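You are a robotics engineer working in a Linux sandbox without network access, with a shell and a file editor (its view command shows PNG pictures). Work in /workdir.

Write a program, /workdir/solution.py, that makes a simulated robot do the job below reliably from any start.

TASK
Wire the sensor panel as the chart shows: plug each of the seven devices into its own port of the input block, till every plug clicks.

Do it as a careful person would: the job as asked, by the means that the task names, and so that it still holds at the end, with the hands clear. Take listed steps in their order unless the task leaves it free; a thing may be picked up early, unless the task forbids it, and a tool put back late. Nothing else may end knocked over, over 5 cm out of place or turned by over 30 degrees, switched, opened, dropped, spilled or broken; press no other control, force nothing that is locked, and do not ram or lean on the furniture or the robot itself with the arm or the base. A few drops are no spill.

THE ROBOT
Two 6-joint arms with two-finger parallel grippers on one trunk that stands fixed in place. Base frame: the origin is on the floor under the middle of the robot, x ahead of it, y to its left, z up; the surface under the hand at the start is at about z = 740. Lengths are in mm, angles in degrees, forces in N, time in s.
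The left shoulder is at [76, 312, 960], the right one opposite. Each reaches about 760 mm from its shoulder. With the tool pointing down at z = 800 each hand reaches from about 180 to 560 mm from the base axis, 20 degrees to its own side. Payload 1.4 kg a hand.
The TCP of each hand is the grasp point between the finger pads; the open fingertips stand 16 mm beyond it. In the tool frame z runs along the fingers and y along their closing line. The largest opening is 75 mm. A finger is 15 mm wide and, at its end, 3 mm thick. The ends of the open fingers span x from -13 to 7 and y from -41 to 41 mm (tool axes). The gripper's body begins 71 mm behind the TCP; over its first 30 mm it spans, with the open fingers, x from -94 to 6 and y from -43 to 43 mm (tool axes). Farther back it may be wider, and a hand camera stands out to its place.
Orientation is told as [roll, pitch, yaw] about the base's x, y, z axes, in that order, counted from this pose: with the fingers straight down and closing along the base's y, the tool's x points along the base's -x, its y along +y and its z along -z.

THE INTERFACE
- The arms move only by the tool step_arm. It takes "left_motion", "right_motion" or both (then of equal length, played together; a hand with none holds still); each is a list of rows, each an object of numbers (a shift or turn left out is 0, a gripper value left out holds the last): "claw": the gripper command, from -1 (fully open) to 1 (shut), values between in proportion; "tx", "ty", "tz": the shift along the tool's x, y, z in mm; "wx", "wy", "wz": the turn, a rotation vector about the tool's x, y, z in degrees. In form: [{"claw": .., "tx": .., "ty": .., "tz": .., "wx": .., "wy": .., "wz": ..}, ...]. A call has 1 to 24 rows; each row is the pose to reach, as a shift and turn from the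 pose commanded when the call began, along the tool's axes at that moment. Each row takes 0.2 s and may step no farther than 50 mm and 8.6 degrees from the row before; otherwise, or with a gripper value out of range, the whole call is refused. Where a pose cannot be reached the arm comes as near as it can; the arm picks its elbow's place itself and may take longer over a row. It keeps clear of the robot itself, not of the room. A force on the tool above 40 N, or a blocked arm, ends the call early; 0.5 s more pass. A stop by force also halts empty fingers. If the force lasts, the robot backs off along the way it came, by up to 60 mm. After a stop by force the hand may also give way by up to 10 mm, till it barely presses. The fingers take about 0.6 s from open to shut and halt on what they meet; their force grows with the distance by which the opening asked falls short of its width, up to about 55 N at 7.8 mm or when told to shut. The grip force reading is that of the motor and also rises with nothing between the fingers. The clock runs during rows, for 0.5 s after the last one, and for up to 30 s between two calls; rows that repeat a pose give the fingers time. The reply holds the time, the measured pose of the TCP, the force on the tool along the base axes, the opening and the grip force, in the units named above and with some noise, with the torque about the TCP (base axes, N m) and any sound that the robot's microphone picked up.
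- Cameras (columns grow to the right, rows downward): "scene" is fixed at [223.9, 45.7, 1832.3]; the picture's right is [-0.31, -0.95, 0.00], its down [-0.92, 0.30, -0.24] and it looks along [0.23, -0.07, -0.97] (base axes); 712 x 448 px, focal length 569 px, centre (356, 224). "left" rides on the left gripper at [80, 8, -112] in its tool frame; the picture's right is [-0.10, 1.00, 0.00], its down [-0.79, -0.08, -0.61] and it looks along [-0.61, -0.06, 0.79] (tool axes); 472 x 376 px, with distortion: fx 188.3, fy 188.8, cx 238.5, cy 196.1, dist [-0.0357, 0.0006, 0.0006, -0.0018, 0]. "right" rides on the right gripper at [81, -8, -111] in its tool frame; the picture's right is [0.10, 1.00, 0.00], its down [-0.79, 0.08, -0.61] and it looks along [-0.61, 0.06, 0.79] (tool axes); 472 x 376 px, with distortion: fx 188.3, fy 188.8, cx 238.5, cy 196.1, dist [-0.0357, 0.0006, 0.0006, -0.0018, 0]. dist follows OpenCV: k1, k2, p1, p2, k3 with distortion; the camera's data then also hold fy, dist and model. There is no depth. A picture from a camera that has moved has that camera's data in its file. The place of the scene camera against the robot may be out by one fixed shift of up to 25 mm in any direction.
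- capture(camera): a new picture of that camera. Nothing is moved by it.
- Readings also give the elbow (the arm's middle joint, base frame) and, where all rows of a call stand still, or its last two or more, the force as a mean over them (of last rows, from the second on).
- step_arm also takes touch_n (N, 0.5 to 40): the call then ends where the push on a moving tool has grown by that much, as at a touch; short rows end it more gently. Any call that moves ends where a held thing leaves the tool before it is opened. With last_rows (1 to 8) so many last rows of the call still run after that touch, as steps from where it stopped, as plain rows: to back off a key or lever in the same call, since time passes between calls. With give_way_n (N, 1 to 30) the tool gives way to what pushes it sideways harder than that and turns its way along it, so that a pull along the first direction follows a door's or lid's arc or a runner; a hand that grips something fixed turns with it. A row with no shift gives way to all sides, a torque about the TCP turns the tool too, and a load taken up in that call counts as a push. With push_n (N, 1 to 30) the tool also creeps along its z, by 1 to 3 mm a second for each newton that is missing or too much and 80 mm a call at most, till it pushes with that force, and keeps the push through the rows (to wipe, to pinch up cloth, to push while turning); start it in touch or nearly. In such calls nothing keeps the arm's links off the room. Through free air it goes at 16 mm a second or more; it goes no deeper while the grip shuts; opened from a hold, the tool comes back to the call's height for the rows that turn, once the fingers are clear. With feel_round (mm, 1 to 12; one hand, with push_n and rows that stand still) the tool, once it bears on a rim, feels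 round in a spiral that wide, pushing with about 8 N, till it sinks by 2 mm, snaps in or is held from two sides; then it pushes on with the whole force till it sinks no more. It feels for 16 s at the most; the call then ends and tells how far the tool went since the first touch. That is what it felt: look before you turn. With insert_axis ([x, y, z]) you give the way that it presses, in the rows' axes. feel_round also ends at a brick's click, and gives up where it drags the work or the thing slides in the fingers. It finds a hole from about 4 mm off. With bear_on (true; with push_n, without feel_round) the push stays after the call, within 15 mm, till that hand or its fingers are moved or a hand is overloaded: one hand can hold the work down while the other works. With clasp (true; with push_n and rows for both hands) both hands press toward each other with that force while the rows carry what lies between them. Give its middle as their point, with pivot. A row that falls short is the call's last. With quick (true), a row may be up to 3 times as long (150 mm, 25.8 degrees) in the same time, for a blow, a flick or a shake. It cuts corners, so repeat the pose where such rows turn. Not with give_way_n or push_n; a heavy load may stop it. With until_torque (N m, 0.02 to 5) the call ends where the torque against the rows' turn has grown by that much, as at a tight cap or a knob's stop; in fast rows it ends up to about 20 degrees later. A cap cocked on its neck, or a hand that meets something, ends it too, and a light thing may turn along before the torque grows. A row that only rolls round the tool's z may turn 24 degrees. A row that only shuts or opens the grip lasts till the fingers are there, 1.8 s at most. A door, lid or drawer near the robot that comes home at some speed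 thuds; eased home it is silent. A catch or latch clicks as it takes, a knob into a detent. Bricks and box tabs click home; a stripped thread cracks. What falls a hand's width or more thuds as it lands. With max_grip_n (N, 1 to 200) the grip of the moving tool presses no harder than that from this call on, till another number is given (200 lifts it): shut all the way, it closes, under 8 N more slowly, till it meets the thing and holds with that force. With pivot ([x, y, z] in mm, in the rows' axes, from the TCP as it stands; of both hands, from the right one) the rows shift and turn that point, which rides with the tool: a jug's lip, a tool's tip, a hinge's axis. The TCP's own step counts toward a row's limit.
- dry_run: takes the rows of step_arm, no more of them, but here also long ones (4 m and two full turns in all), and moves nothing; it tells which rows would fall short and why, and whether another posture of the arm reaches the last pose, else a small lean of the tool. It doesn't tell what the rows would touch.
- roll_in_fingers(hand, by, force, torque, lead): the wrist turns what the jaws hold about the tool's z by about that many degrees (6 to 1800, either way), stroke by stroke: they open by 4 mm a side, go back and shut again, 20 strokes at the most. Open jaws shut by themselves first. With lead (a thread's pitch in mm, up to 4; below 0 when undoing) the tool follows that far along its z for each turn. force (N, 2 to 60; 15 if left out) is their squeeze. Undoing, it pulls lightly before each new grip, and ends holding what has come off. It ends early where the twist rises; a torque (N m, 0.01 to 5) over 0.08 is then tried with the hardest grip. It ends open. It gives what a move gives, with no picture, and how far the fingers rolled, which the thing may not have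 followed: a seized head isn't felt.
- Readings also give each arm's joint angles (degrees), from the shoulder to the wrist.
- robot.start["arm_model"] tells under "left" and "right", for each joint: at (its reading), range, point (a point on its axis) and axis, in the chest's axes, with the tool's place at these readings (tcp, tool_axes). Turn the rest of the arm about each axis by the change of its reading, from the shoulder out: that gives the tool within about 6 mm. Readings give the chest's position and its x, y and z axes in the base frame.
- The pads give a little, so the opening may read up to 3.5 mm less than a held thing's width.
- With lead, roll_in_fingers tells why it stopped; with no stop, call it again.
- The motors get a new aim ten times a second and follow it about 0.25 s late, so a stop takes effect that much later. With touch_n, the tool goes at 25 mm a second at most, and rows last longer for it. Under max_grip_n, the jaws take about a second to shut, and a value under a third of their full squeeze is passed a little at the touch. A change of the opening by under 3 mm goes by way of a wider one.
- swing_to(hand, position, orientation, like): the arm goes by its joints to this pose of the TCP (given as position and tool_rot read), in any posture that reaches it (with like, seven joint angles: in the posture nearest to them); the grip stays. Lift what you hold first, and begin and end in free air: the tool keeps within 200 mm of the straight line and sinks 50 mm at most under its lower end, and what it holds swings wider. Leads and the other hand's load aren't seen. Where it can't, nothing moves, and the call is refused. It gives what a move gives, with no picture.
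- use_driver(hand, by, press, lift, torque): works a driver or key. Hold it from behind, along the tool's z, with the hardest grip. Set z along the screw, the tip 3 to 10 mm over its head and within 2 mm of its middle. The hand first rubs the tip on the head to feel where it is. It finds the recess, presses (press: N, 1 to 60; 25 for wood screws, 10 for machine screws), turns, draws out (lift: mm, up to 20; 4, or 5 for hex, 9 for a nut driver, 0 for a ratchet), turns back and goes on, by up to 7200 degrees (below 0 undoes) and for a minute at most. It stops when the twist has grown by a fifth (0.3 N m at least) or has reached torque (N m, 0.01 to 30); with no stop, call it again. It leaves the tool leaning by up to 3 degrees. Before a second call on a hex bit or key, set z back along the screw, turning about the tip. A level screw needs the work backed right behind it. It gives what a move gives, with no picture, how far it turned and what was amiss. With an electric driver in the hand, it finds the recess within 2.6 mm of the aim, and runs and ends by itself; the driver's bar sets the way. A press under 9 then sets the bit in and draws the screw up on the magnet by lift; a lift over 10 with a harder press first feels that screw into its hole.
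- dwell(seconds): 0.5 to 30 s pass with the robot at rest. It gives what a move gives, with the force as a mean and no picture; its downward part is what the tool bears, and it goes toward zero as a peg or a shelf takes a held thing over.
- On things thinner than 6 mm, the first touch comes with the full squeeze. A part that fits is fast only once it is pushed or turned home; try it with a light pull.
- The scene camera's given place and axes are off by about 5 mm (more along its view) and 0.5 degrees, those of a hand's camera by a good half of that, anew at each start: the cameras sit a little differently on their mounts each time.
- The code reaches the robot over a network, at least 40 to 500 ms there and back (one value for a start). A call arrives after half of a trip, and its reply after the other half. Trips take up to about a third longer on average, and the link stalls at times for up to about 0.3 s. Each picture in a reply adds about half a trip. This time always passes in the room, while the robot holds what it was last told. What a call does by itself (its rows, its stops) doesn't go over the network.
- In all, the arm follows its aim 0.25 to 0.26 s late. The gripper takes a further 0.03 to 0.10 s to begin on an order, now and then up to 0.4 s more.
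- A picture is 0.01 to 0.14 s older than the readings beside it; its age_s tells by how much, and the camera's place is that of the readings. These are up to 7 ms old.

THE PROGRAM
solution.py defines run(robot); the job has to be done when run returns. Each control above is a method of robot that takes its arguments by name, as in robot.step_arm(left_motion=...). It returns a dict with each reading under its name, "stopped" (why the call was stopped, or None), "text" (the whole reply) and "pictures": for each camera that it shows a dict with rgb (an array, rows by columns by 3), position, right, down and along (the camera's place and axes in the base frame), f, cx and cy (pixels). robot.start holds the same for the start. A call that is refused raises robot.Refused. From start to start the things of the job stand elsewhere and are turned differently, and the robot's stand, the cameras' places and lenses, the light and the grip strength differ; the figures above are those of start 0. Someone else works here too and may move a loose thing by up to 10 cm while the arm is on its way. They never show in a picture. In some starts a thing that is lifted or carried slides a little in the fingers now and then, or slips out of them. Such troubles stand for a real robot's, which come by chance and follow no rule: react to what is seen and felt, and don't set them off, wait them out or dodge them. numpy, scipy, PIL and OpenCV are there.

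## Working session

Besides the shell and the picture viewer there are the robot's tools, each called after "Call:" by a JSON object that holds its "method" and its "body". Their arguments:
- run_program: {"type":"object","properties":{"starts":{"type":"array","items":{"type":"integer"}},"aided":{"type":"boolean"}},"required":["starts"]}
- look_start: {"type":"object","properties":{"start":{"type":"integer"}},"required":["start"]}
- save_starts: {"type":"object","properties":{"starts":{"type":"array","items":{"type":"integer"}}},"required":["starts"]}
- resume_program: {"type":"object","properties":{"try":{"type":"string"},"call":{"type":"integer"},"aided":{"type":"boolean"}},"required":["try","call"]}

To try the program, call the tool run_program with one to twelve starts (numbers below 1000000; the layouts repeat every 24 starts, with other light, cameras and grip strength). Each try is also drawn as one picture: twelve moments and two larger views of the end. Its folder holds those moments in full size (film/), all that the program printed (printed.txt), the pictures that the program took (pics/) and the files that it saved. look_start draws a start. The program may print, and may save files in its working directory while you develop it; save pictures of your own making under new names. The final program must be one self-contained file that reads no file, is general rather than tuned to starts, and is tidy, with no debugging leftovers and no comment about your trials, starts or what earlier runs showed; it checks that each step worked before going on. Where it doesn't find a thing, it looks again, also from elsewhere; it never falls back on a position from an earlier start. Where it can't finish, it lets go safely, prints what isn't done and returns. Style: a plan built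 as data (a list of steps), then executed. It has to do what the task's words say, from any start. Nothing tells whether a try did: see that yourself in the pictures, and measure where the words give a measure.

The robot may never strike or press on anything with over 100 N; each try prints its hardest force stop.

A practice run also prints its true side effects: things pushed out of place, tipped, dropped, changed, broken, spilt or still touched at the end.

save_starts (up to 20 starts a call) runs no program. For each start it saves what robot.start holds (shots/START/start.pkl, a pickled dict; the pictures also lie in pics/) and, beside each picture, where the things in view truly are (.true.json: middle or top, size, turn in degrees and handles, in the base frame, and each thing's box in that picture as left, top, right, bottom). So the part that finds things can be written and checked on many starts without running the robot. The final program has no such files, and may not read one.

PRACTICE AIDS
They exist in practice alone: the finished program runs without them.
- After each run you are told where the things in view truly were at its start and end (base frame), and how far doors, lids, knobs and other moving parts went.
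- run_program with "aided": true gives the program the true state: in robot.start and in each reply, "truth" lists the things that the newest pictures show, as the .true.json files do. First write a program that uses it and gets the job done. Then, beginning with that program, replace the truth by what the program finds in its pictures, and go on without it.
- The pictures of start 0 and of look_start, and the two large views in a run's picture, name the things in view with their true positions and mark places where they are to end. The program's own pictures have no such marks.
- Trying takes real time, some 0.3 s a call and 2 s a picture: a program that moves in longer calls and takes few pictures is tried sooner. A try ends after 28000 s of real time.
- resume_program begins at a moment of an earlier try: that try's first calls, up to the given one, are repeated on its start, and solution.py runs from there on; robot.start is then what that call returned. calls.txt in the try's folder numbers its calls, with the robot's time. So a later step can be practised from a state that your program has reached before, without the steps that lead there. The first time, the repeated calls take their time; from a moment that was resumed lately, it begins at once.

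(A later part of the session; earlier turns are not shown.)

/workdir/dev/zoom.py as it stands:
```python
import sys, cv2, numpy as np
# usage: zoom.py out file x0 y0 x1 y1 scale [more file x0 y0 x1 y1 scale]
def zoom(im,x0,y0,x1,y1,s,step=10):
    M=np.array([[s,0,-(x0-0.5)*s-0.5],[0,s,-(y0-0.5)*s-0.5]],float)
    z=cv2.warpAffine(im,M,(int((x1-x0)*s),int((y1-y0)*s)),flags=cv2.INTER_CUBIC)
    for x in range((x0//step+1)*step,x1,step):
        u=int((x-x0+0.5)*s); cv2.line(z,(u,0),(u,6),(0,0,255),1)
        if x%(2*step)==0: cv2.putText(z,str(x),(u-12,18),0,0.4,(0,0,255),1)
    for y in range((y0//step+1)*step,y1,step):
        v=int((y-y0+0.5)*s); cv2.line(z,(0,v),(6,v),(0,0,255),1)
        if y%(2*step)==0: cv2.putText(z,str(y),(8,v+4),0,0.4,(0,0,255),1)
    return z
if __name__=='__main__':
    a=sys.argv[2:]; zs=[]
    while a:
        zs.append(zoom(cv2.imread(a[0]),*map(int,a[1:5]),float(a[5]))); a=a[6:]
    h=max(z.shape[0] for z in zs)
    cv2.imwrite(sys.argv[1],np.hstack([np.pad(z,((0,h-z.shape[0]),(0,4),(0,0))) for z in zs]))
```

```bash
cd /workdir; cat src/f_chain.py src/g_arm.py dev/new.py dev/data.py; cat solution.py
```

```text
# ---------------------------------------------------------------- the arms

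class Chain:
    """An arm's kinematics in the base frame."""

    JOINTS = [0, 1, 3, 4, 5, 6]

    def __init__(self, start, side):
        model, chest = start['arm_model'][side], np.array(start['chest position'])
        self.at = np.array(model['at'])[self.JOINTS]
        self.low, self.high = np.array(model['range'])[self.JOINTS].T
        self.point = np.array(model['point'])[self.JOINTS] + chest
        self.axis = unit(model['axis'])[self.JOINTS]
        self.tool = pose(squared_up(model['tool_axes']), model['tcp'] + chest)

    def forward(self, q):
        """The tool's pose, and a point and the direction of each joint's axis."""
        R, p = np.eye(3), np.zeros(3)
        points, axes = [], []
        for axis, point, angle in zip(self.axis, self.point, np.radians(q - self.at)):
            points.append(R @ point + p)
            axes.append(R @ axis)
            turn = cv2.Rodrigues(axis * angle)[0]
            p, R = p + R @ (point - turn @ point), R @ turn
        return pose(R, p) @ self.tool, np.array(points), np.array(axes)

    def solve(self, T, q, margin):
        """Joint angles for T, at least `margin` degrees within their ranges, and by how much they miss it."""
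        low, high = self.low + margin, self.high - margin
        low[2] += 5 * margin        # a stretched elbow positions poorly
        q = np.clip(q, low, high)
        for _ in range(25):
            F, points, axes = self.forward(q)
            error = np.r_[T[:3, 3] - F[:3, 3], 200 * cv2.Rodrigues(T[:3, :3] @ F[:3, :3].T)[0].ravel()]
            if np.linalg.norm(error) < 0.1:
                break
            J = np.vstack([np.cross(axes, F[:3, 3] - points).T, 200 * axes.T])
            step = np.degrees(np.linalg.solve(J.T @ J + 30 * np.eye(6), J.T @ error))
            q = np.clip(q + step / max(1, np.abs(step).max() / 25), low, high)
        return q, np.linalg.norm(error)


class Arm:
    """One arm. Its readings are off by degrees, so each picture of the panel teaches a model of where it truly is.

    Poses that go in and out of this class are true ones, in the panel's frame.
    """

    LINK_MASS = np.array([1.5, 1.0, 0.45, 0.35, 0.8])
    FRICTION_BAND = np.array([0.35, 1.3, 1.0, 0.95, 0.95, 0.9])     # degrees by which each joint trails its aim
    # Prior spread of the model: the panel's place; each joint's offset, flex under load and play; the camera's mount.
    SPREAD = np.r_[25, 25, 8, 0.008, 0.008, 0.08, np.radians([1, 1.5, 1.5, 3, 3, 3]), np.radians([0.01, 0.15, 0.3, 0.8, 0.8, 0.01]),
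                   np.radians([0.15] * 6), [1.5] * 3, [0.005] * 3]

    def __init__(self, robot, side):
        self.robot, self.side, self.sign = robot, side, 1 if side == 'left' else -1
        self.chain = Chain(robot.start, side)
        self.base = pose(np.eye(3), [-AHEAD, 0, -TABLE_Z])      # the robot's base in the panel's frame
        self.model, self.sightings, self.drift = np.zeros(len(self.SPREAD)), [], np.zeros(6)
        self.lag = np.array([-self.FRICTION_BAND, self.FRICTION_BAND])
        self.table_level = 120.0
        self.aim = None
        self.take(robot.start)
        self.told_mount = self.mount = inv(self.reading) @ View(robot.start['pictures'][side]).told

    def take(self, reply):
        turn = Rotation.from_euler('xyz', reply[self.side + '_tool_rot'], degrees=True).as_matrix()
        self.reading = pose(turn @ DOWN_POSE, reply[self.side + '_position'])
        self.aim = self.reading if self.aim is None else self.aim
        self.gap = reply[self.side + '_finger_gap']
        self.q = self.chain.solve(self.reading, np.array(reply[self.side + '_joint angles'])[Chain.JOINTS], 0)[0]
        self.trail = self.chain.solve(self.aim, self.q, 0)[0] - self.q

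    # ---- where the hand truly is

    def load(self, q):
        """Rough torque of the arm's weight on each joint."""
        F, P, A = self.chain.forward(q)
        lever = np.array([(P[1] + P[2]) / 2, (P[2] + P[3]) / 2, (P[3] + P[4]) / 2, P[4], 0.7 * P[5] + 0.3 * F[:3, 3]]) - P[:, None]
        reach = lever[..., 0] * A[:, None, 1] - lever[..., 1] * A[:, None, 0]
        return np.triu(reach, -1) @ self.LINK_MASS * 9.81e-3

    def camera(self, q, play, with_jacobian=False):
        m, load = self.model, self.load(q)
        F, P, A = self.chain.forward(q + np.degrees(m[6:12] + m[12:18] * load + m[18:24] * play))
        B = nudged(np.eye(4), m[:6]) @ self.base
        C = B @ F @ self.mount @ nudged(np.eye(4), m[24:])
        if not with_jacobian:
            return C
        A, R, eye, zero = A @ B[:3, :3].T, C[:3, :3], np.eye(3), np.zeros((3, 3))
        joints = np.vstack([np.cross(A, C[:3, 3] - placed(B, P)).T, A.T])
        return C, np.hstack([np.block([[eye, np.cross(eye, C[:3, 3] - m[:3]).T], [zero, eye]]),
                             joints, joints * load, joints * play, np.block([[R, zero], [zero, R]])])

    def learn(self, T, information):
        covariance = 0.4 * np.linalg.inv(information + 1e-6 * np.eye(6)) + np.diag([0.5] * 3 + [0.003] * 3) ** 2
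        self.sightings.append((self.q, self.play(), T, np.linalg.inv(covariance)))
        for _ in range(4 if len(self.sightings) < 4 else 1):
            H = np.diag(self.SPREAD ** -2.0)
            g = -H @ self.model
            for q, play, seen, weight in self.sightings[:8] + self.sightings[8:][-60:]:
                C, J = self.camera(q, play, True)
                error = difference(C, seen)
                weight = weight / (1 + (len(self.sightings) > 3) * (error @ weight @ error) / 25)
                H, g = H + J.T @ weight @ J, g + J.T @ weight @ error
            self.model = self.model + np.linalg.solve(H, g)

    def play(self):
        return np.clip(self.trail / 0.5, -1, 1)

    def tool(self, q=None):
        camera = self.camera(self.q, self.play()) if q is None else self.camera(q, np.zeros(6))
        return nudged(camera, self.drift) @ inv(self.mount)

    def joints_for(self, T, q=None, margin=3.0):
        """Joint readings that put the tool at T, or None."""
        q = self.q if q is None else q
        for allowed in (30, 5, 1):
            q, miss = self.chain.solve(self.chain.forward(q)[0] @ inv(self.tool(q)) @ T, q, margin)
            if miss > allowed:
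                return None
        return q

    # ---- looking

    def snapshot(self):
        view = View(self.robot.capture(camera=self.side)['pictures'][self.side])
        view.blind = view.cover(hand_silhouette(self.gap), 2, self.mount)
        view.table_level = self.table_level = view.table_level or self.table_level
        q = self.chain.solve(view.told @ inv(self.told_mount), self.q, 0)[0]
        self.q, self.trail = q, self.trail + self.q - q
        return view

    def look(self, without=()):
        """A picture with the true pose of its camera; `without` names sockets that are plugged."""
        view = self.snapshot()
        expected = self.camera(self.q, self.play())
        if len(self.sightings) < 4:
            T, share, information = lock_on_panel(view, expected, without)
        else:
            T, share, information = PANEL.track(view, expected, [6, 5, 4, 3, 2, 2], (3, 0.015), without)
            if 0 < share < 0.5:
                wider = PANEL.track(view, expected, [12, 10, 8, 6, 4, 3, 2, 2], (6, 0.03), without)
                T, share, information = wider if wider[1] > share + 0.05 else (T, share, information)
        view.locked, self.drift = share > (0.6 if len(self.sightings) < 4 else 0.42), np.zeros(6)
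        if view.locked:
            self.learn(T, information)
            self.drift = difference(self.camera(self.q, self.play()), T)
        view.T = nudged(self.camera(self.q, self.play()), self.drift)
        note(f'look {self.side} share {share:.2f} surprise', difference(expected, T) * [1, 1, 1, 57.3, 57.3, 57.3]); keep(self, view) #DEV
        return view

    def find_fingers(self, views):
        """Corrects the camera's mount from pictures of the open fingers. Tells whether they were seen."""
        outline, fits = finger_outline(self.gap), []
        for view in views:
            view.blind = np.zeros_like(view.blind)
            fits.append(outline.track(view, self.told_mount, [9, 8, 6, 5, 4, 3, 2, 2], (3, 0.004)))
        offsets = [difference(self.told_mount, T) for T, share, _ in fits if share > 0.6]
        note('fingers', [(round(f[1], 2), difference(self.told_mount, f[0])[:3]) for f in fits]) #DEV
        if offsets:
            self.mount = nudged(self.told_mount, np.median(offsets, 0))
        return bool(offsets)

    # ---- moving

    def send(self, aims, gap=None, **options):
        """Plays the aims (poses as the robot reads them) and returns the last reply."""
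        while aims:
            part, aims = aims[:24], aims[24:]
            steps = [inv(self.aim) @ aim for aim in part]
            rows = [dict(zip(('tx', 'ty', 'tz', 'wx', 'wy', 'wz'), np.r_[D[:3, 3], np.degrees(rotvec(D[:3, :3]))].round(3).tolist()))
                    for D in steps]
            if gap is not None:
                rows = [{**row, 'claw': float(np.clip(1 - 2 * gap / MAX_GAP, -1, 1))} for row in rows]
            reply = self.robot.step_arm(**{self.side + '_motion': rows}, **options)
            reply['cut'] = bool(reply['stopped']) or 'out of reach' in reply['text']
            self.aim = None if reply['cut'] else part[-1]
            self.take(reply)
            if reply['cut']:
                break
        return reply

    def follow(self, path, gap=None, speed=1.0, **options):
        """Goes through the joint waypoints. Each joint's aim leads by as much as that joint has been trailing."""
        aims, before, last = [], self.q, self.aim
        for q in path:
            step = q - before
            mm, degrees = apart(self.chain.forward(before)[0], self.chain.forward(q)[0])
            count = max(1, math.ceil(max(mm / 42, degrees / 7.5, np.abs(step).max() / 9) / speed))
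            lead = self.lag[0] + (self.lag[1] - self.lag[0]) * ramp(step, -0.15, 0.15)
            for share in np.arange(1, count + 1) / count:
                aim = self.chain.forward(np.clip(before + share * step + lead, self.chain.low + 0.7, self.chain.high - 0.7))[0]
                mm, degrees = apart(last, aim)
                parts = math.ceil(max(mm / 48, degrees / 8.3, 1e-6))
                aims += [between(last, aim, (i + 1) / parts) for i in range(parts)]
                last = aim
            before = q
        reply = self.send(aims + [last], gap, **options)
        if not reply['cut']:
            for joint in np.flatnonzero((np.abs(step) > 0.5) & (np.abs(self.q - before) < 0.8)):
                way = int(step[joint] > 0)
                self.lag[way, joint] += 0.3 * (self.trail[joint] - self.lag[way, joint])
        return reply

    def straight(self, A, B, q):
        """Joint waypoints along the straight line from A to B, or None."""
        mm, degrees = apart(A, B)
        count, path = max(1, math.ceil(max(mm / 35, degrees / 15))), []
        for share in np.arange(1, count + 1) / count:
            q = self.joints_for(between(A, B, share), q, margin=1.5)
            if q is None:
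                return None
            path.append(q)
        return path

    def line(self, T, **options):
        """Goes straight to T. Tells whether the move ran to its end."""
        path = self.straight(self.tool(), T, self.q)
        if path is None: note('line unreachable') #DEV
        return path is not None and not self.follow(path, **options)['cut']

    def grip(self, gap, **options):
        return self.send([self.aim] * 4, gap, **options)
import glob,os,sys,pickle,time
sys.path.insert(0,'/workdir/dev')
for _f in sorted(glob.glob('/workdir/src/*.py')):
    exec(compile(open(_f).read(),_f,'exec'))
from data import *
from zoom import zoom
np.set_printoptions(precision=2,suppress=True,linewidth=200)
def tile(ims,cols):
    h=max(i.shape[0] for i in ims); w=max(i.shape[1] for i in ims)
    rows=(len(ims)+cols-1)//cols
    M=np.zeros((rows*h,cols*w,3),np.uint8)
    for k,i in enumerate(ims): M[(k//cols)*h:(k//cols)*h+i.shape[0],(k%cols)*w:(k%cols)*w+i.shape[1]]=i
    return M
def bgr(view,s=1):
    return cv2.resize(np.ascontiguousarray(view.rgb[:,:,::-1]).clip(0,255).astype(np.uint8),None,fx=s,fy=s,interpolation=cv2.INTER_CUBIC)
def overlay(view,M,T,s=2,without=()):
    im=bgr(view,s)
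    idx,uv,n,off,found=M.match(view,T,2,without)
    for p,o,f in zip(uv,off,found):
        cv2.circle(im,tuple(((p+0.5)*s-0.5).round().astype(int)),1,(0,255,0) if f and abs(o)<0.8 else (0,0,255),-1)
    return im
def reading_of(rep,side):
    return pose(Rotation.from_euler('xyz',rep[side+'_tool_rot'],degrees=True).as_matrix()@DOWN_POSE,rep[side+'_position'])
import pickle,glob,numpy as np
def pictures(run):
    start,log=pickle.load(open(f'/workdir/runs/{run}/log.pkl','rb'))
    out=[]; last=dict(start)
    for e in log:
        last.update(e[2])
        if e[0]=='capture' and e[1]['camera']!='scene':
            side=e[1]['camera']; out.append((side,e[2]['pictures'][side],dict(last)))
    return start,out
RUNS=['009_start%d'%i for i in (0,1,3,4,5,13,14,21)]
import math
import numpy as np
import cv2
from scipy.spatial.transform import Rotation

DOWN_POSE = np.diag([-1.0, 1.0, -1.0])


def unit(v):
    v = np.asarray(v, float)
    return v / np.linalg.norm(v)


def rot(axis, deg):
    return cv2.Rodrigues(unit(axis) * math.radians(deg))[0]


def rotvec(R):
    return Rotation.from_matrix(R).as_rotvec()


def pose(R, p):
    T = np.eye(4)
    T[:3, :3] = R
    T[:3, 3] = p
    return T


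def inv(T):
    return pose(T[:3, :3].T, -T[:3, :3].T @ T[:3, 3])


def rpy_to_axes(rpy):
    return Rotation.from_euler('xyz', rpy, degrees=True).as_matrix() @ DOWN_POSE


def axes_to_rpy(R):
    return Rotation.from_matrix(R @ DOWN_POSE).as_euler('xyz', degrees=True)


class Chain:
    JOINTS = [0, 1, 3, 4, 5, 6]

    def __init__(self, start, side):
        m = start['arm_model'][side]
        chest = np.array(start['chest position'])
        self.at = np.array(m['at'])[self.JOINTS]
        self.lo, self.hi = np.array(m['range'])[self.JOINTS].T
        self.point = np.array(m['point'])[self.JOINTS] + chest
        self.axis = np.array([unit(m['axis'][j]) for j in self.JOINTS])
        u, _, vt = np.linalg.svd(np.array(m['tool_axes']).T)
        self.tool = pose(u @ vt, np.array(m['tcp']) + chest)

    def forward(self, q):
        R, p = np.eye(3), np.zeros(3)
        points, axes = [], []
        for a, c, d in zip(self.axis, self.point, np.radians(q - self.at)):
            points.append(R @ c + p)
            axes.append(R @ a)
            Rj = cv2.Rodrigues(a * d)[0]
            p = p + R @ (c - Rj @ c)
            R = R @ Rj
        return pose(R, p) @ self.tool, np.array(points), np.array(axes)

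    def solve(self, T, q0, margin=3.0, steps=40):
        q = np.array(q0, float)
        for _ in range(steps):
            F, points, axes = self.forward(q)
< truncated lines 328-525 >
..., (i + 2) % 3
            n = round((hi[i] - lo[i]) / count)
            for sj in (-1, 1):
                for sk in (-1, 1):
                    for t in (np.arange(1, n) / n if n > 1 else []):
                        point = (lo + hi) / 2 + (hi - lo) * ((t - 0.5) * eye[i] + sj / 2 * eye[j] + sk / 2 * eye[k])
                        self.add(point, eye[i], sj * eye[j] + sk * eye[k], channel, sign, (sj * eye[j], sk * eye[k]))

    def add_disc(self, centre, radius, socket=''):
        for a in np.arange(12) * np.pi / 6:
            out = np.array([np.cos(a), np.sin(a), 0])
            self.add(centre + radius * out, (-out[1], out[0], 0), out, 'light', -1, socket=socket)

    def hides(self, eye, points):
        ray = eye - points
        ray = np.where(np.abs(ray) < 1e-6, 1e-6, ray)
        hidden = np.zeros(len(points), bool)
        for lo, hi in self.boxes:
            a, b = (lo + 0.3 - points) / ray, (hi - 0.3 - points) / ray
            enter, leave = np.minimum(a, b).max(1), np.maximum(a, b).min(1)
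            hidden |= (enter < leave) & (leave > 0) & (enter < 1)
        return hidden

    def match(self, view, T, reach, filled=()):
        """Model edge points that the view shows, their normals in the picture, and how far off along these they are seen."""
        ray = T[:3, 3] - self.point
        ray /= np.linalg.norm(ray, axis=1)[:, None]
        f1, f2 = (ray * self.face1).sum(1), (ray * self.face2).sum(1)
        use = np.where(self.sign == 0, np.maximum(f1, f2) > 0.05, (f1 * f2 < 0) & (np.maximum(f1, f2) > 0.2))
        uv = view.project(self.point, T)
        use &= view.shows(uv) & (ray @ T[:3, 2] < -0.3) & ~np.isin(self.socket, list(filled))
        use[use] = ~self.hides(T[:3, 3], self.point[use])
        idx, uv = np.flatnonzero(use), uv[use]
        if len(idx) == 0:
            return idx, uv, uv, np.zeros(0), np.zeros(0, bool)
        tangent = view.project(self.point[idx] + 0.5 * self.along[idx], T) - uv
        normal = tangent[:, ::-1] * [1, -1] / (np.linalg.norm(tangent, axis=1)[:, None] + 1e-9)
        normal *= np.sign(((view.project(self.point[idx] + 0.5 * self.out[idx], T) - uv) * normal).sum(1))[:, None]
        steps = np.arange(-reach - 1.5, reach + 1.6, 0.5)
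        spots = uv[:, None] + normal[:, None] * steps[:, None]
        profile = np.zeros(spots.shape[:2], np.float32)
        for name, image in view.channel.items():
            rows = self.channel[idx] == name
            if rows.any():
                profile[rows] = sample(image, spots[rows])
        drop = profile[:, :-4] - profile[:, 4:]
        sign = self.sign[idx][:, None]
        drop = np.where(sign == 0, np.abs(drop), drop * sign)
        peak = (drop[:, 1:-1] >= drop[:, :-2]) & (drop[:, 1:-1] > drop[:, 2:]) & (drop[:, 1:-1] > 0.045)
        score = peak * np.sqrt(np.abs(drop[:, 1:-1])) * (1 - 0.5 * (steps[3:-3] / reach) ** 2)
        k = score.argmax(1)
        i = np.arange(len(idx))
        a, b, c = drop[i, k], drop[i, k + 1], drop[i, k + 2]
        offset = steps[k + 3] + 0.25 * (a - c) / np.minimum(a - 2 * b + c, -1e-6)
        found = (score[i, k] > 0) & view.shows(spots[i, k + 3])
        return idx, uv, normal, offset, found

    def track(self, view, T, reaches, filled=(), spread=(10.0, 0.05)):
        """Camera pose in the panel's frame that lays the model's edges on the picture's; share of edges met; information."""
        start, prior = T, np.repeat(spread, 3) ** -2.0
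        for reach in reaches:
            idx, uv, normal, offset, found = self.match(view, T, reach, filled)
            if found.sum() < 25:
                return start, 0.0, np.zeros((6, 6))
            P, n, seen = self.point[idx[found]], normal[found], (uv + normal * offset[:, None])[found]
            for _ in range(3):
                now = view.project(P, T)
                r = ((seen - now) * n).sum(1)
                J = np.stack([((view.project(P, nudged(T, d)) - now) * n).sum(1) for d in np.eye(6) * 1e-4], 1) * 1e4
                w = 1 / (1 + (r / max(0.4, 0.25 * reach)) ** 2) ** 2 * 0.5
                info = J.T @ (J * w[:, None])
                moved = np.r_[T[:3, 3] - start[:3, 3], rotvec(T[:3, :3] @ start[:3, :3].T)]
                T = nudged(T, np.linalg.solve(info + np.diag(prior), J.T @ (w * r) - prior * moved))
        return T, float((np.abs(r) < 0.8).sum() / len(idx)), info

    def shift_search(self, view, T, reach, filled=()):
        """Turns the camera so that the model's edges, moved as one by up to `reach` pixels, meet most of the picture's."""
        idx, uv, normal, _, _ = self.match(view, T, 1, filled)
        if len(idx) < 25:
            return T
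        grid = np.arange(-reach, reach + 1, 1.5)
        shifts = np.stack(np.meshgrid(grid, grid), -1).reshape(-1, 2)
        score = np.zeros(len(shifts))
        for name, image in view.channel.items():
            rows = (self.channel[idx] == name) & (self.sign[idx] != 0)
            if rows.any():
                smooth = cv2.GaussianBlur(image, (0, 0), 1.8)
                slope = np.dstack([cv2.Sobel(smooth, cv2.CV_32F, 1, 0), cv2.Sobel(smooth, cv2.CV_32F, 0, 1)]) / 8
                slope[view.blind] = 0
                g = sample(slope, uv[rows][None] + shifts[:, None])
                score += np.tanh(-(g * normal[rows]).sum(-1) * self.sign[idx][rows] / 0.03).sum(1)
        best = shifts[score.argmax()]
        seen = np.array([unit(r) for r in cv2.undistortPoints((uv + best).reshape(-1, 1, 2), view.K, view.dist).reshape(-1, 2) @ np.eye(2, 3) + [0, 0, 1]])
        known = self.point[idx] - T[:3, 3]
        known /= np.linalg.norm(known, axis=1)[:, None]
        return pose(Rotation.align_vectors(known, seen)[0].as_matrix(), T[:3, 3])


FRICTION_BAND = np.array([0.35, 1.3, 1.0, 0.95, 0.95, 0.9])     # degrees by which each joint trails its aim
LINK_MASS = np.array([1.5, 1.0, 0.45, 0.35, 0.8])


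def claw_for(gap):
    return float(np.clip(1 - 2 * gap / 75, -1, 1))


class Arm:
    """One arm: its readings, its aim, and a model of where its camera truly is, in the panel's frame."""

    SPREAD = np.r_[[8.0] * 3, [0.01] * 3, np.radians([1, 1.5, 1.5, 3, 3, 3]), np.radians([0.01, 0.15, 0.3, 0.8, 0.8, 0.01]),
                   np.radians([0.15] * 6), [2.5] * 3, [0.006] * 3]

    def __init__(self, link, side):
        self.link, self.side = link, side
        start = link.robot.start
        self.chain = Chain(start, side)
        self.q = self.chain.at.copy()
        self.slack = np.zeros(6)
        self.aim = self.reading()
        self.q = self.chain.solve(self.aim, self.q, 0)[0]
        self.mount = inv(self.aim) @ View(start['pictures'][side]).told
        self.fingers = self.mount.copy()
        self.base = np.eye(4)
        self.x = np.zeros(30)
        self.sightings = []
        self.drift = np.zeros(6)

    def reading(self):
        last = self.link.last
        return pose(rpy_to_axes(last[self.side + '_tool_rot']), last[self.side + '_position'])

    def load(self, q):
        F, P, A = self.chain.forward(q)
        centres = np.array([(P[1] + P[2]) / 2, (P[2] + P[3]) / 2, (P[3] + P[4]) / 2, P[4], 0.7 * P[5] + 0.3 * F[:3, 3]])
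        lever = centres[None] - P[:, None]
        arm = lever[..., 0] * A[:, None, 1] - lever[..., 1] * A[:, None, 0]
        return (arm * np.triu(np.ones((6, 5)), -1)) @ LINK_MASS * 9.81e-3

    def camera(self, q, slack, jacobian=False):
        x, load = self.x, self.load(q)
        F, P, A = self.chain.forward(q + np.degrees(x[6:12] + x[12:18] * load + x[18:24] * slack))
        B = self.base @ nudged(np.eye(4), x[:6])
        C = B @ F @ self.mount @ nudged(np.eye(4), x[24:])
        if not jacobian:
            return C
        P, A, p, R = P @ B[:3, :3].T + B[:3, 3], A @ B[:3, :3].T, C[:3, 3], C[:3, :3]
        joints = np.vstack([np.cross(A, p - P).T, A.T])
        S, zero = self.base[:3, :3], np.zeros((3, 3))
        return C, np.hstack([np.block([[S, np.cross(S.T, p - B[:3, 3]).T], [zero, S]]), joints, joints * load,
                             joints * slack, np.block([[R, zero], [zero, R]])])

    def learn(self, q, T, info):
        cov = np.linalg.inv(info + 1e-6 * np.eye(6)) * 0.4 + np.diag([0.5] * 3 + [0.003] * 3) ** 2
        self.sightings.append((q, self.slack.copy(), T, np.linalg.inv(cov)))
        for _ in range(2):
            H = np.diag(self.SPREAD ** -2.0)
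            g = -H @ self.x
            for q, slack, T, W in self.sightings[-60:]:
                C, J = self.camera(q, slack, True)
                e = gap_between(C, T)
                W = W / (1 + e @ W @ e / 25)
                H, g = H + J.T @ W @ J, g + J.T @ W @ e
            self.x = self.x + np.linalg.solve(H, g)

    def tool(self, q=None, slack=None):
        q, slack = (self.q, self.slack) if q is None else (q, np.zeros(6) if slack is None else slack)
        return nudged(self.camera(q, slack), self.drift) @ inv(self.fingers)

    def joints_for(self, T, q0=None, margin=3.0):
        """Joint readings that put the fingers at T, and by how much they miss it."""
        q = self.q if q0 is None else q0
        for _ in range(3):
            q, miss = self.chain.solve(self.chain.forward(q)[0] @ inv(self.tool(q)) @ T, q, margin)
        return q, miss

    def refresh(self):
        self.q = self.chain.solve(self.reading(), np.array(self.link.last[self.side + '_joint angles'])[Chain.JOINTS], 0)[0]
        self.slack = np.clip((self.chain.solve(self.aim, self.q, 0)[0] - self.q) / 0.5, -1, 1)

    def send(self, aims, claw=None, **options):
        while aims:
            part, aims = aims[:24], aims[24:]
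            reply = self.link.call('step_arm', **{self.side + '_motion': [row_of(self.aim, A, claw) for A in part]}, **options)
            self.aim = part[-1]
            cut = bool(reply['stopped']) or 'out of reach' in reply['text']
            if cut:
                self.aim = self.reading()
            self.refresh()
            if cut:
                break
        return reply

    def follow(self, joints, claw=None, mm=30, deg=6, hold=1, **options):
        """Moves through the joint waypoints; each joint's aim leads by its friction band."""
        aims, before, last = [], self.q, self.aim
        for q in joints:
            step = q - before
            d, a = apart(self.chain.forward(before)[0], self.chain.forward(q)[0])
            n = max(1, math.ceil(max(d / mm, a / deg, np.abs(step).max() / (1.3 * deg))))
            for s in np.arange(1, n + 1) / n:
                goal = before + s * step + FRICTION_BAND * np.clip(step / 0.15, -1, 1)
                A = self.chain.forward(np.clip(goal, self.chain.lo + 0.7, self.chain.hi - 0.7))[0]
                d, a = apart(last, A)
                parts = math.ceil(max(d / 48, a / 8.3, 1e-6))
                aims += [between(last, A, (i + 1) / parts) for i in range(parts)]
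                last = A
            before = q
        return self.send(aims + [last] * hold, claw, **options)

    def line(self, T, **options):
        start, q, joints = self.tool(), self.q, []
        d, a = apart(start, T)
        n = max(1, math.ceil(max(d / 25, a / 12)))
        for s in np.arange(1, n + 1) / n:
            q, miss = self.joints_for(between(start, T, s), q)
            joints.append(q)
        if miss > 1:
            print('   miss', round(miss, 1))
        return self.follow(joints, **options)

    def grip(self, gap, rows=3, **options):
        return self.send([self.aim] * rows, claw_for(gap), **options)


def gap_between(A, B):
    return np.r_[B[:3, 3] - A[:3, 3], rotvec(B[:3, :3] @ A[:3, :3].T)]


class Link:
    def __init__(self, robot):
        self.robot = robot
        self.last = dict(robot.start)
        self.log = []
        self.out = open('trace.txt', 'w')

    def say(self, *a):
        print(*a, file=self.out, flush=True)

    def call(self, name, **kw):
        r = getattr(self.robot, name)(**kw)
        self.last.update(r)
        self.log.append((name, kw, r))
        if name != 'capture':
            side = 'left' if 'left_motion' in kw else 'right'
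            extra = [l for l in r['text'].split('\n') if not l.startswith(('left_', 'right_', 'chest', 't:', 'left joints', 'right joints'))]
            self.say(f'#{len(self.log)} {name} {side} t={r.get("t")}', r[side + '_position'], r[side + '_tool_rot'], 'F', r[side + '_ft_force'], 'gap', r[side + '_finger_gap'], r[side + '_grasp_force'],
                     {k: v for k, v in kw.items() if 'motion' not in k} or '', r['stopped'] or '', extra or '')
        return r

    def save(self):
        pickle.dump((self.robot.start, self.log), open('log.pkl', 'wb'))


FINGER_MASK = np.zeros((376, 472), np.uint8)
cv2.fillPoly(FINGER_MASK, [np.array([[186, 160], [90, 256], [120, 376], [350, 376], [395, 262], [288, 155], [281, 165], [288, 255], [194, 255], [193, 168]])], 1)
PANEL = PanelModel()
np.set_printoptions(precision=2, suppress=True, linewidth=200)


def look(arm, learn=True, filled=()):
    view = View(arm.link.call('capture', camera=arm.side)['pictures'][arm.side])
    view.blind = FINGER_MASK > 0
    q = arm.chain.solve(view.told @ inv(arm.mount), arm.q, 0)[0]
    arm.q = q
    T0 = arm.camera(q, arm.slack)
    n = len(arm.sightings)
    T = PANEL.shift_search(view, T0, 40 if n == 0 else 15, filled) if n < 5 else T0
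    T, share, info = PANEL.track(view, T, [10, 8, 8, 6, 5, 4, 3, 2, 2] if n < 5 else [6, 5, 4, 3, 2, 2], filled, (10, 0.05) if n < 5 else (3, 0.015))
    arm.drift = np.zeros(6)
    if share > 0.5:
        if learn:
            arm.learn(q, T, info)
        arm.drift = gap_between(arm.camera(q, arm.slack), T)
    view.T = nudged(arm.camera(q, arm.slack), arm.drift)
    e = gap_between(T0, T)
    X = arm.tool()
    arm.link.say(f'#{len(arm.link.log)} look {arm.side} share {share:.2f} surprise', e[:3], np.degrees(e[3:]), 'tool', X[:3, 3], axes_to_rpy(X[:3, :3]))
    arm.link.log[-1] += (view.T,)
    return view

def run(robot):
    link = Link(robot)
    arms = {s: Arm(link, s) for s in ('left', 'right')}
    def go(arm, yaw, tilt, p, gap=None):
        s = 1 if arm.side == 'left' else -1
        q, miss = arm.joints_for(pose(tool_axes(s * yaw, tilt), [p[0], s * p[1], 740 + p[2]]))
        if miss > 1: link.say('miss', yaw, tilt, p, miss)
        arm.follow([q], claw=None if gap is None else claw_for(gap), mm=45, deg=8)
    try:
        for arm in arms.values():
            go(arm, 0, 0, (260, 460, 230))
        for arm in arms.values():
            for yaw, tilt, p, gap in [(45, -5, (420, 140, 200), 75), (90, -20, (470, 130, 170), 34), (0, 10, (420, 80, 150), 14), (70, -20, (330, 280, 120), 0),
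                                      (90, -25, (440, 280, 120), 34), (100, -20, (540, 280, 120), 75), (-60, 0, (420, 260, 130), 34), (0, 0, (400, 300, 130), 75), (-70, 50, (430, 150, 120), 14)]:
                go(arm, yaw, tilt, p, gap)
                link.call('capture', camera=arm.side)
            go(arm, 0, 0, (260, 460, 230), 75)
    finally:
        link.save()
```

View /workdir/start0/pics/000_scene.png

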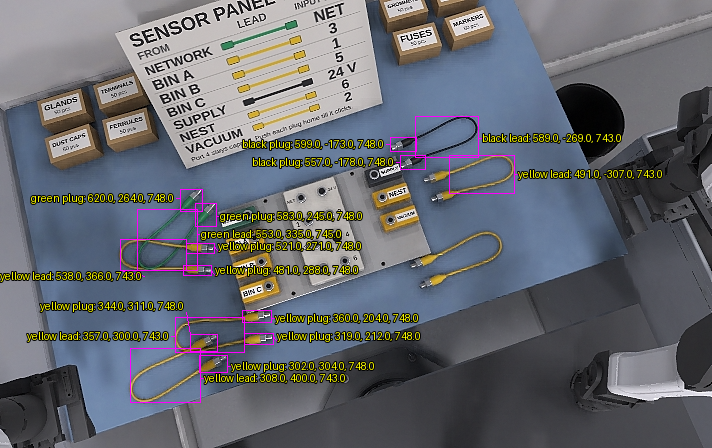

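```bash
cd /workdir; cat tmp/t5.py; cat tmp/t10.py; ls shots | head -30; ls runs/009_start0 runs/009_start0/pics runs/009_start0/film; cat shots/0/pics/*scene*.true.json | head -c 5000
```

```text
exec(open('/workdir/dev/new.py').read())
import json
out=pickle.load(open('/workdir/tmp/locks.pkl','rb'))
def views_of(r,ks):
    st,ps=pictures(r); vs=[]
    for k in ks:
        s,p,rep=ps[k]
        if out[r,k][1]<0.6: continue
        mount=inv(reading_of(st,s))@View(st['pictures'][s]).told
        v=View(p); v.blind=v.cover(hand_silhouette(rep[s+'_finger_gap']),4,mount); v.T=out[r,k][0]; vs.append(v)
    return vs
if __name__=='__main__':
  TABLE_PULL=0
  res={}
  for r in RUNS:
    t=time.time(); L=views_of(r,range(0,8)); R=views_of(r,range(9,17))
    found=find_plugs(L,'yellow',(-260,0),(190,420))+find_plugs(L,'green',(-260,0),(260,420))+find_plugs(R,'yellow',(-260,-420),(190,0))+find_plugs(R,'black',(-260,-420),(260,0))
    res[r]=found
    truth=[(th['name'],th['centre'],th['yaw']) for th in json.load(open(f'/workdir/shots/{r[9:]}/pics/000_scene.true.json'))['things'] if 'plug' in th['name']]
    print(r,round(time.time()-t,1),len(L),len(R),' '.join('%s%.2f/%.1f/%.0f'%(p.colour[0],p.score,p.at(30)[2],np.degrees(p.axis[2])) for p in found))
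  pickle.dump({r:[(p.colour,p.tip,p.axis,p.score) for p in f] for r,f in res.items()},open('/workdir/tmp/plugs.pkl','wb'))
__name__='x'
exec(open('/workdir/tmp/t5.py').read())
ims=[]
for r in RUNS:
    t=time.time(); L=views_of(r,[0,3,4,5,6,7]); R=views_of(r,[9,12,13,14,15,16]); txt=''
    im=np.zeros((260,440,3),np.uint8)
    px=lambda P:np.round(np.c_[220-P[:,1]/2.3,130-P[:,0]/2.3]).astype(np.int32)
    for vs,col,lo,hi in((L,'yellow',(-260,0),(190,420)),(L,'green',(-260,0),(260,420)),(R,'yellow',(-260,-420),(190,0)),(R,'black',(-260,-420),(260,0))):
        ps=find_plugs(vs,col,lo,hi); txt+=' |'
        for i,p in enumerate(ps):
            e,free=trace_cable(vs,p,ps)
            txt+=' %d(%.2f)>'%(i,p.score)+','.join('%d:%.2f/%d'%(k,v[0],7*len(v[1])-7) for k,v in sorted(e.items(),key=lambda kv:-kv[1][0]))
            path=max(e.values(),key=lambda v:v[0])[1] if e else free[1]
            cv2.polylines(im,[px(path)],False,(0,200,255) if e else (0,0,255),1); cv2.polylines(im,[px(p.at(np.array([0,54])))],False,(255,255,255),3)
    print(r,round(time.time()-t),txt); ims.append(im)
cv2.imwrite('/workdir/tmp/c.png',tile(ims,4))
0
1
10
11
12
13
14
15
16
17
18
19
2
20
21
22
23
3
4
5
6
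7
8
9
runs/009_start0:
calls.txt
film
film.png
log.pkl
pics
printed.txt
solution.py
trace.txt

runs/009_start0/film:
00_0s.png
01_7s.png
02_14s.png
03_22s.png
04_28s.png
05_34s.png
06_34s.png
07_39s.png
08_45s.png
09_50s.png
10_56s.png
11_60s.png

runs/009_start0/pics:
000_left.json
000_left.png
000_right.json
000_right.png
000_scene.json
000_scene.png
004_left.json
004_left.png
007_left.json
007_left.png
009_left.json
009_left.png
012_left.json
012_left.png
014_left.json
014_left.png
016_left.json
016_left.png
019_left.json
019_left.png
021_left.json
021_left.png
024_left.json
024_left.png
028_right.json
028_right.png
030_right.json
030_right.png
033_right.json
033_right.png
035_right.json
035_right.png
037_right.json
037_right.png
040_right.json
040_right.png
043_right.json
043_right.png
045_right.json
045_right.png
048_right.json
048_right.png
{"time_s": 0.0, "things": [{"name": "green lead", "centre": [553.0, 335.0, 745.0], "corners": [[541.0, 389.0, 749.0], [512.0, 374.0, 747.0], [570.0, 265.0, 748.0], [608.0, 285.0, 748.0]], "top_z": 749.0, "box": [137, 209, 197, 270]}, {"name": "green plug", "centre": [620.0, 264.0, 748.0], "size": [19.0, 16.0, 53.0], "yaw": 32.0, "tilt": 91, "foot_top_z": [735.0, 761.0], "box": [180, 189, 202, 211]}, {"name": "green plug", "centre": [583.0, 245.0, 748.0], "size": [19.0, 16.0, 53.0], "yaw": 35.0, "tilt": 91, "foot_top_z": [735.0, 761.0], "box": [195, 203, 216, 226]}, {"name": "yellow lead", "centre": [538.0, 366.0, 743.0], "corners": [[544.0, 422.0, 742.0], [490.0, 310.0, 748.0], [530.0, 294.0, 749.0], [575.0, 409.0, 742.0]], "top_z": 749.0, "box": [120, 239, 186, 270]}, {"name": "yellow plug", "centre": [521.0, 271.0, 748.0], "size": [19.0, 16.0, 53.0], "yaw": -25.0, "tilt": 89, "foot_top_z": [736.0, 761.0], "box": [186, 243, 214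, 253]}, {"name": "yellow plug", "centre": [481.0, 288.0, 748.0], "size": [19.0, 16.0, 53.0], "yaw": -20.0, "tilt": 91, "foot_top_z": [735.0, 761.0], "box": [183, 265, 211, 275]}, {"name": "yellow lead", "centre": [357.0, 300.0, 743.0], "corners": [[351.0, 356.0, 742.0], [323.0, 236.0, 748.0], [364.0, 228.0, 748.0], [384.0, 350.0, 742.0]], "top_z": 748.0, "box": [175, 317, 244, 352]}, {"name": "yellow plug", "centre": [360.0, 204.0, 748.0], "size": [19.0, 16.0, 53.0], "yaw": -9.0, "tilt": 91, "foot_top_z": [735.0, 761.0], "box": [242, 310, 271, 322]}, {"name": "yellow plug", "centre": [319.0, 212.0, 748.0], "size": [19.0, 16.0, 53.0], "yaw": -9.0, "tilt": 91, "foot_top_z": [735.0, 761.0], "box": [244, 333, 273, 344]}, {"name": "yellow lead", "centre": [308.0, 400.0, 743.0], "corners": [[315.0, 456.0, 742.0], [282.0, 450.0, 742.0], [298.0, 328.0, 748.0], [341.0, 335.0, 748.0]], "top_z": 748.0, "box": [130, 348, 200, 402]}, {"name": "yellow plug", "centre": [344.0, 311.0, 748.0], "size": [19.0, 16.0, 53.0], "yaw": 9.0, "tilt": 90, "foot_top_z": [736.0, 760.0], "box": [190, 334, 217, 351]}, {"name": "yellow plug", "centre": [302.0, 304.0, 748.0], "size": [19.0, 16.0, 53.0], "yaw": 12.0, "tilt": 91, "foot_top_z": [735.0, 761.0], "box": [199, 355, 227, 372]}, {"name": "black lead", "centre": [589.0, -269.0, 743.0], "corners": [[602.0, -198.0, 748.0], [560.0, -202.0, 748.0], [579.0, -324.0, 742.0], [612.0, -321.0, 742.0]], "top_z": 748.0, "box": [415, 116, 478, 157]}, {"name": "black plug", "centre": [599.0, -173.0, 748.0], "size": [19.0, 16.0, 53.0], "yaw": 9.0, "tilt": 91, "foot_top_z": [735.0, 761.0], "box": [390, 137, 416, 151]}, {"name": "black plug", "centre": [557.0, -178.0, 748.0], "size": [19.0, 16.0, 53.0], "yaw": 9.0, "tilt": 91, "foot_top_z": [735.0, 761.0], "box":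 [400, 155, 425, 169]}, {"name": "yellow lead", "centre": [491.0, -307.0, 743.0], "corners": [[512.0, -237.0, 748.0], [470.0, -237.0, 748.0], [474.0, -360.0, 742.0], [508.0, -360.0, 742.0]], "top_z": 748.0, "box": [449, 155, 514, 193]}]}
```

```bash
cd /workdir; cat dev/exp5.py; ls runs/008_start16/film; python3 - <<'E'
import json,numpy as np,cv2
ims=[]
for s in range(24):
    im=cv2.imread(f'/workdir/shots/{s}/pics/000_scene.png')[90:430,60:620]
    ims.append(cv2.resize(im,None,fx=0.7,fy=0.7,interpolation=cv2.INTER_AREA))
h,w=ims[0].shape[:2]
M=np.vstack([np.hstack(ims[r*4:r*4+4]) for r in range(6)])
cv2.imwrite('tmp/a.png',M); print(M.shape)
E
```

```text
def setup(robot):
    link = Link(robot)
    L, R = Arm(link, 'left'), Arm(link, 'right')
    PT = pose(rot([0, 0, 1], -0.2), [474, 33.5, 740])
    L.base = R.base = inv(PT)
    for yaw, tilt, p in [(30, 0, [-80, 120, 170]), (0, 30, [-20, 60, 130]), (-30, 40, [20, 0, 130]), (20, 50, [0, 100, 120]), (60, -10, [-30, 0, 130]), (90, -25, [-20, 80, 110]), (100, -25, [20, 200, 90])]:
        L.line(pose(tool_axes(yaw, tilt), p)); look(L)
    for yaw, tilt, p in [(0, 0, [-100, -200, 170]), (0, 30, [-20, -100, 130]), (40, 30, [0, -100, 130]), (70, 25, [-20, -150, 150])]:
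        R.line(pose(tool_axes(yaw, tilt), p)); look(R)
    link.say(L.x[:3], np.degrees(L.x[6:12]), L.x[24:27], R.x[:3], np.degrees(R.x[6:12]), R.x[24:27])
    return link, L, R, PT

def run(robot):
    robot = Replay(robot, '/workdir/runs/007_start16/log.pkl', 52)
    link, L, R, PT = setup(robot)
    try:
        c = (inv(PT) @ [524, 288, 748, 1])[:3]
        yaw = 99.2
        a = rot([0, 0, 1], yaw - 90) @ [0, -1, 0]
        Rg = tool_axes(yaw, -30)
        corner = c + a * (26.5 - 19) + [0, 0, 0.5]
        G = pose(Rg, corner - Rg @ [7, 0, 16])
        up = lambda T, h: pose(T[:3, :3], T[:3, 3] + [0, 0, h])
        L.line(up(G, 35), claw=claw_for(34)); look(L)
        L.line(up(G, 12), mm=8); look(L)
        L.line(G, mm=4); look(L)
        L.grip(0, 5); look(L)
        L.line(up(G, 40), mm=15); look(L); link.call('capture', camera='scene')
        s = PANEL.sockets['1']
        Ri = tool_axes(-20, 60)
        I = pose(Ri, s + [0, 0, 19] - Ri @ [7, 0, 16])
        L.line(pose(tool_axes(60, 0), [20, 200, 110])); look(L); link.call('capture', camera='scene')
        L.line(up(I, 40)); look(L); look(R); link.call('capture', camera='scene')
        L.line(up(I, 15), mm=8); look(L); look(R)
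        X = L.tool()
        nose = (inv(X) @ [26.5, 21, 38.8, 1])[:3]
        axis = X[:3, :3].T @ unit([26.5 - 30.5, 21 - 19.5, 38.8 - 94])
        link.say('nose', nose, 'axis', axis)
        Ri = Rotation.align_vectors([[0, 0, -1]], [X[:3, :3] @ axis])[0].as_matrix() @ X[:3, :3]
        I = pose(Ri, s - Ri @ nose)
        L.line(up(I, 4), mm=4); look(L); look(R)
        L.line(up(I, 3), mm=4); look(L); look(R)
        r = L.send([L.aim] * 3, push_n=20, feel_round=4, insert_axis=[float(v) for v in axis])
        link.say(r['text'])
        look(L); look(R)
        L.aim = L.reading(); L.refresh()
        def tip():
            X = L.tool(); return X[:3, :3] @ nose + X[:3, 3] - s, np.degrees(np.arcsin((X[:3, :3] @ axis)[:2]))
        def pull():
            for k in range(8):
                A = L.aim
                r = L.send([pose(rot(A[:3, 1], 1.0) @ A[:3, :3], A[:3, 3] + [0, 0, 6])] * 2)
                link.say('   tip', *tip())
                if tip()[0][2] > 3: return True
        link.say('   tip', *tip())
        if pull():
            look(L); look(R)
            for dx, dy, tilt, f in [(0, 0, 0, 8), (0, 0, -4, 12), (2.5, 0, -4, 15), (-2.5, 0, -4, 15), (0, 2.5, -4, 15), (4.5, 0, -4, 15), (-4.5, 0, -4, 15), (0, -4.5, -4, 15), (0, 0, -10, 15), (0, 0, -15, 15)]:
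                Rk = rot(Ri[:, 1], -tilt) @ Ri
                I = pose(Rk, s + [dx, dy, 0] - Rk @ nose)
                L.line(up(I, 10), mm=8); look(L); L.line(up(I, 3), mm=4); look(L)
                link.say('TRIAL', dx, dy, tilt, f, 'tip', *tip())
                r = L.send([L.aim] * 3, push_n=f, feel_round=5, insert_axis=[float(v) for v in -Rk[2]])
                link.say('   tip', *tip()); look(L); look(R)
                if not pull(): break
    finally:
        link.save()
00_61s.png
01_61s.png
02_68s.png
03_68s.png
04_77s.png
05_77s.png
06_83s.png
07_83s.png
08_89s.png
09_89s.png
10_92s.png
11_92s.png
(1428, 1568, 3)
```

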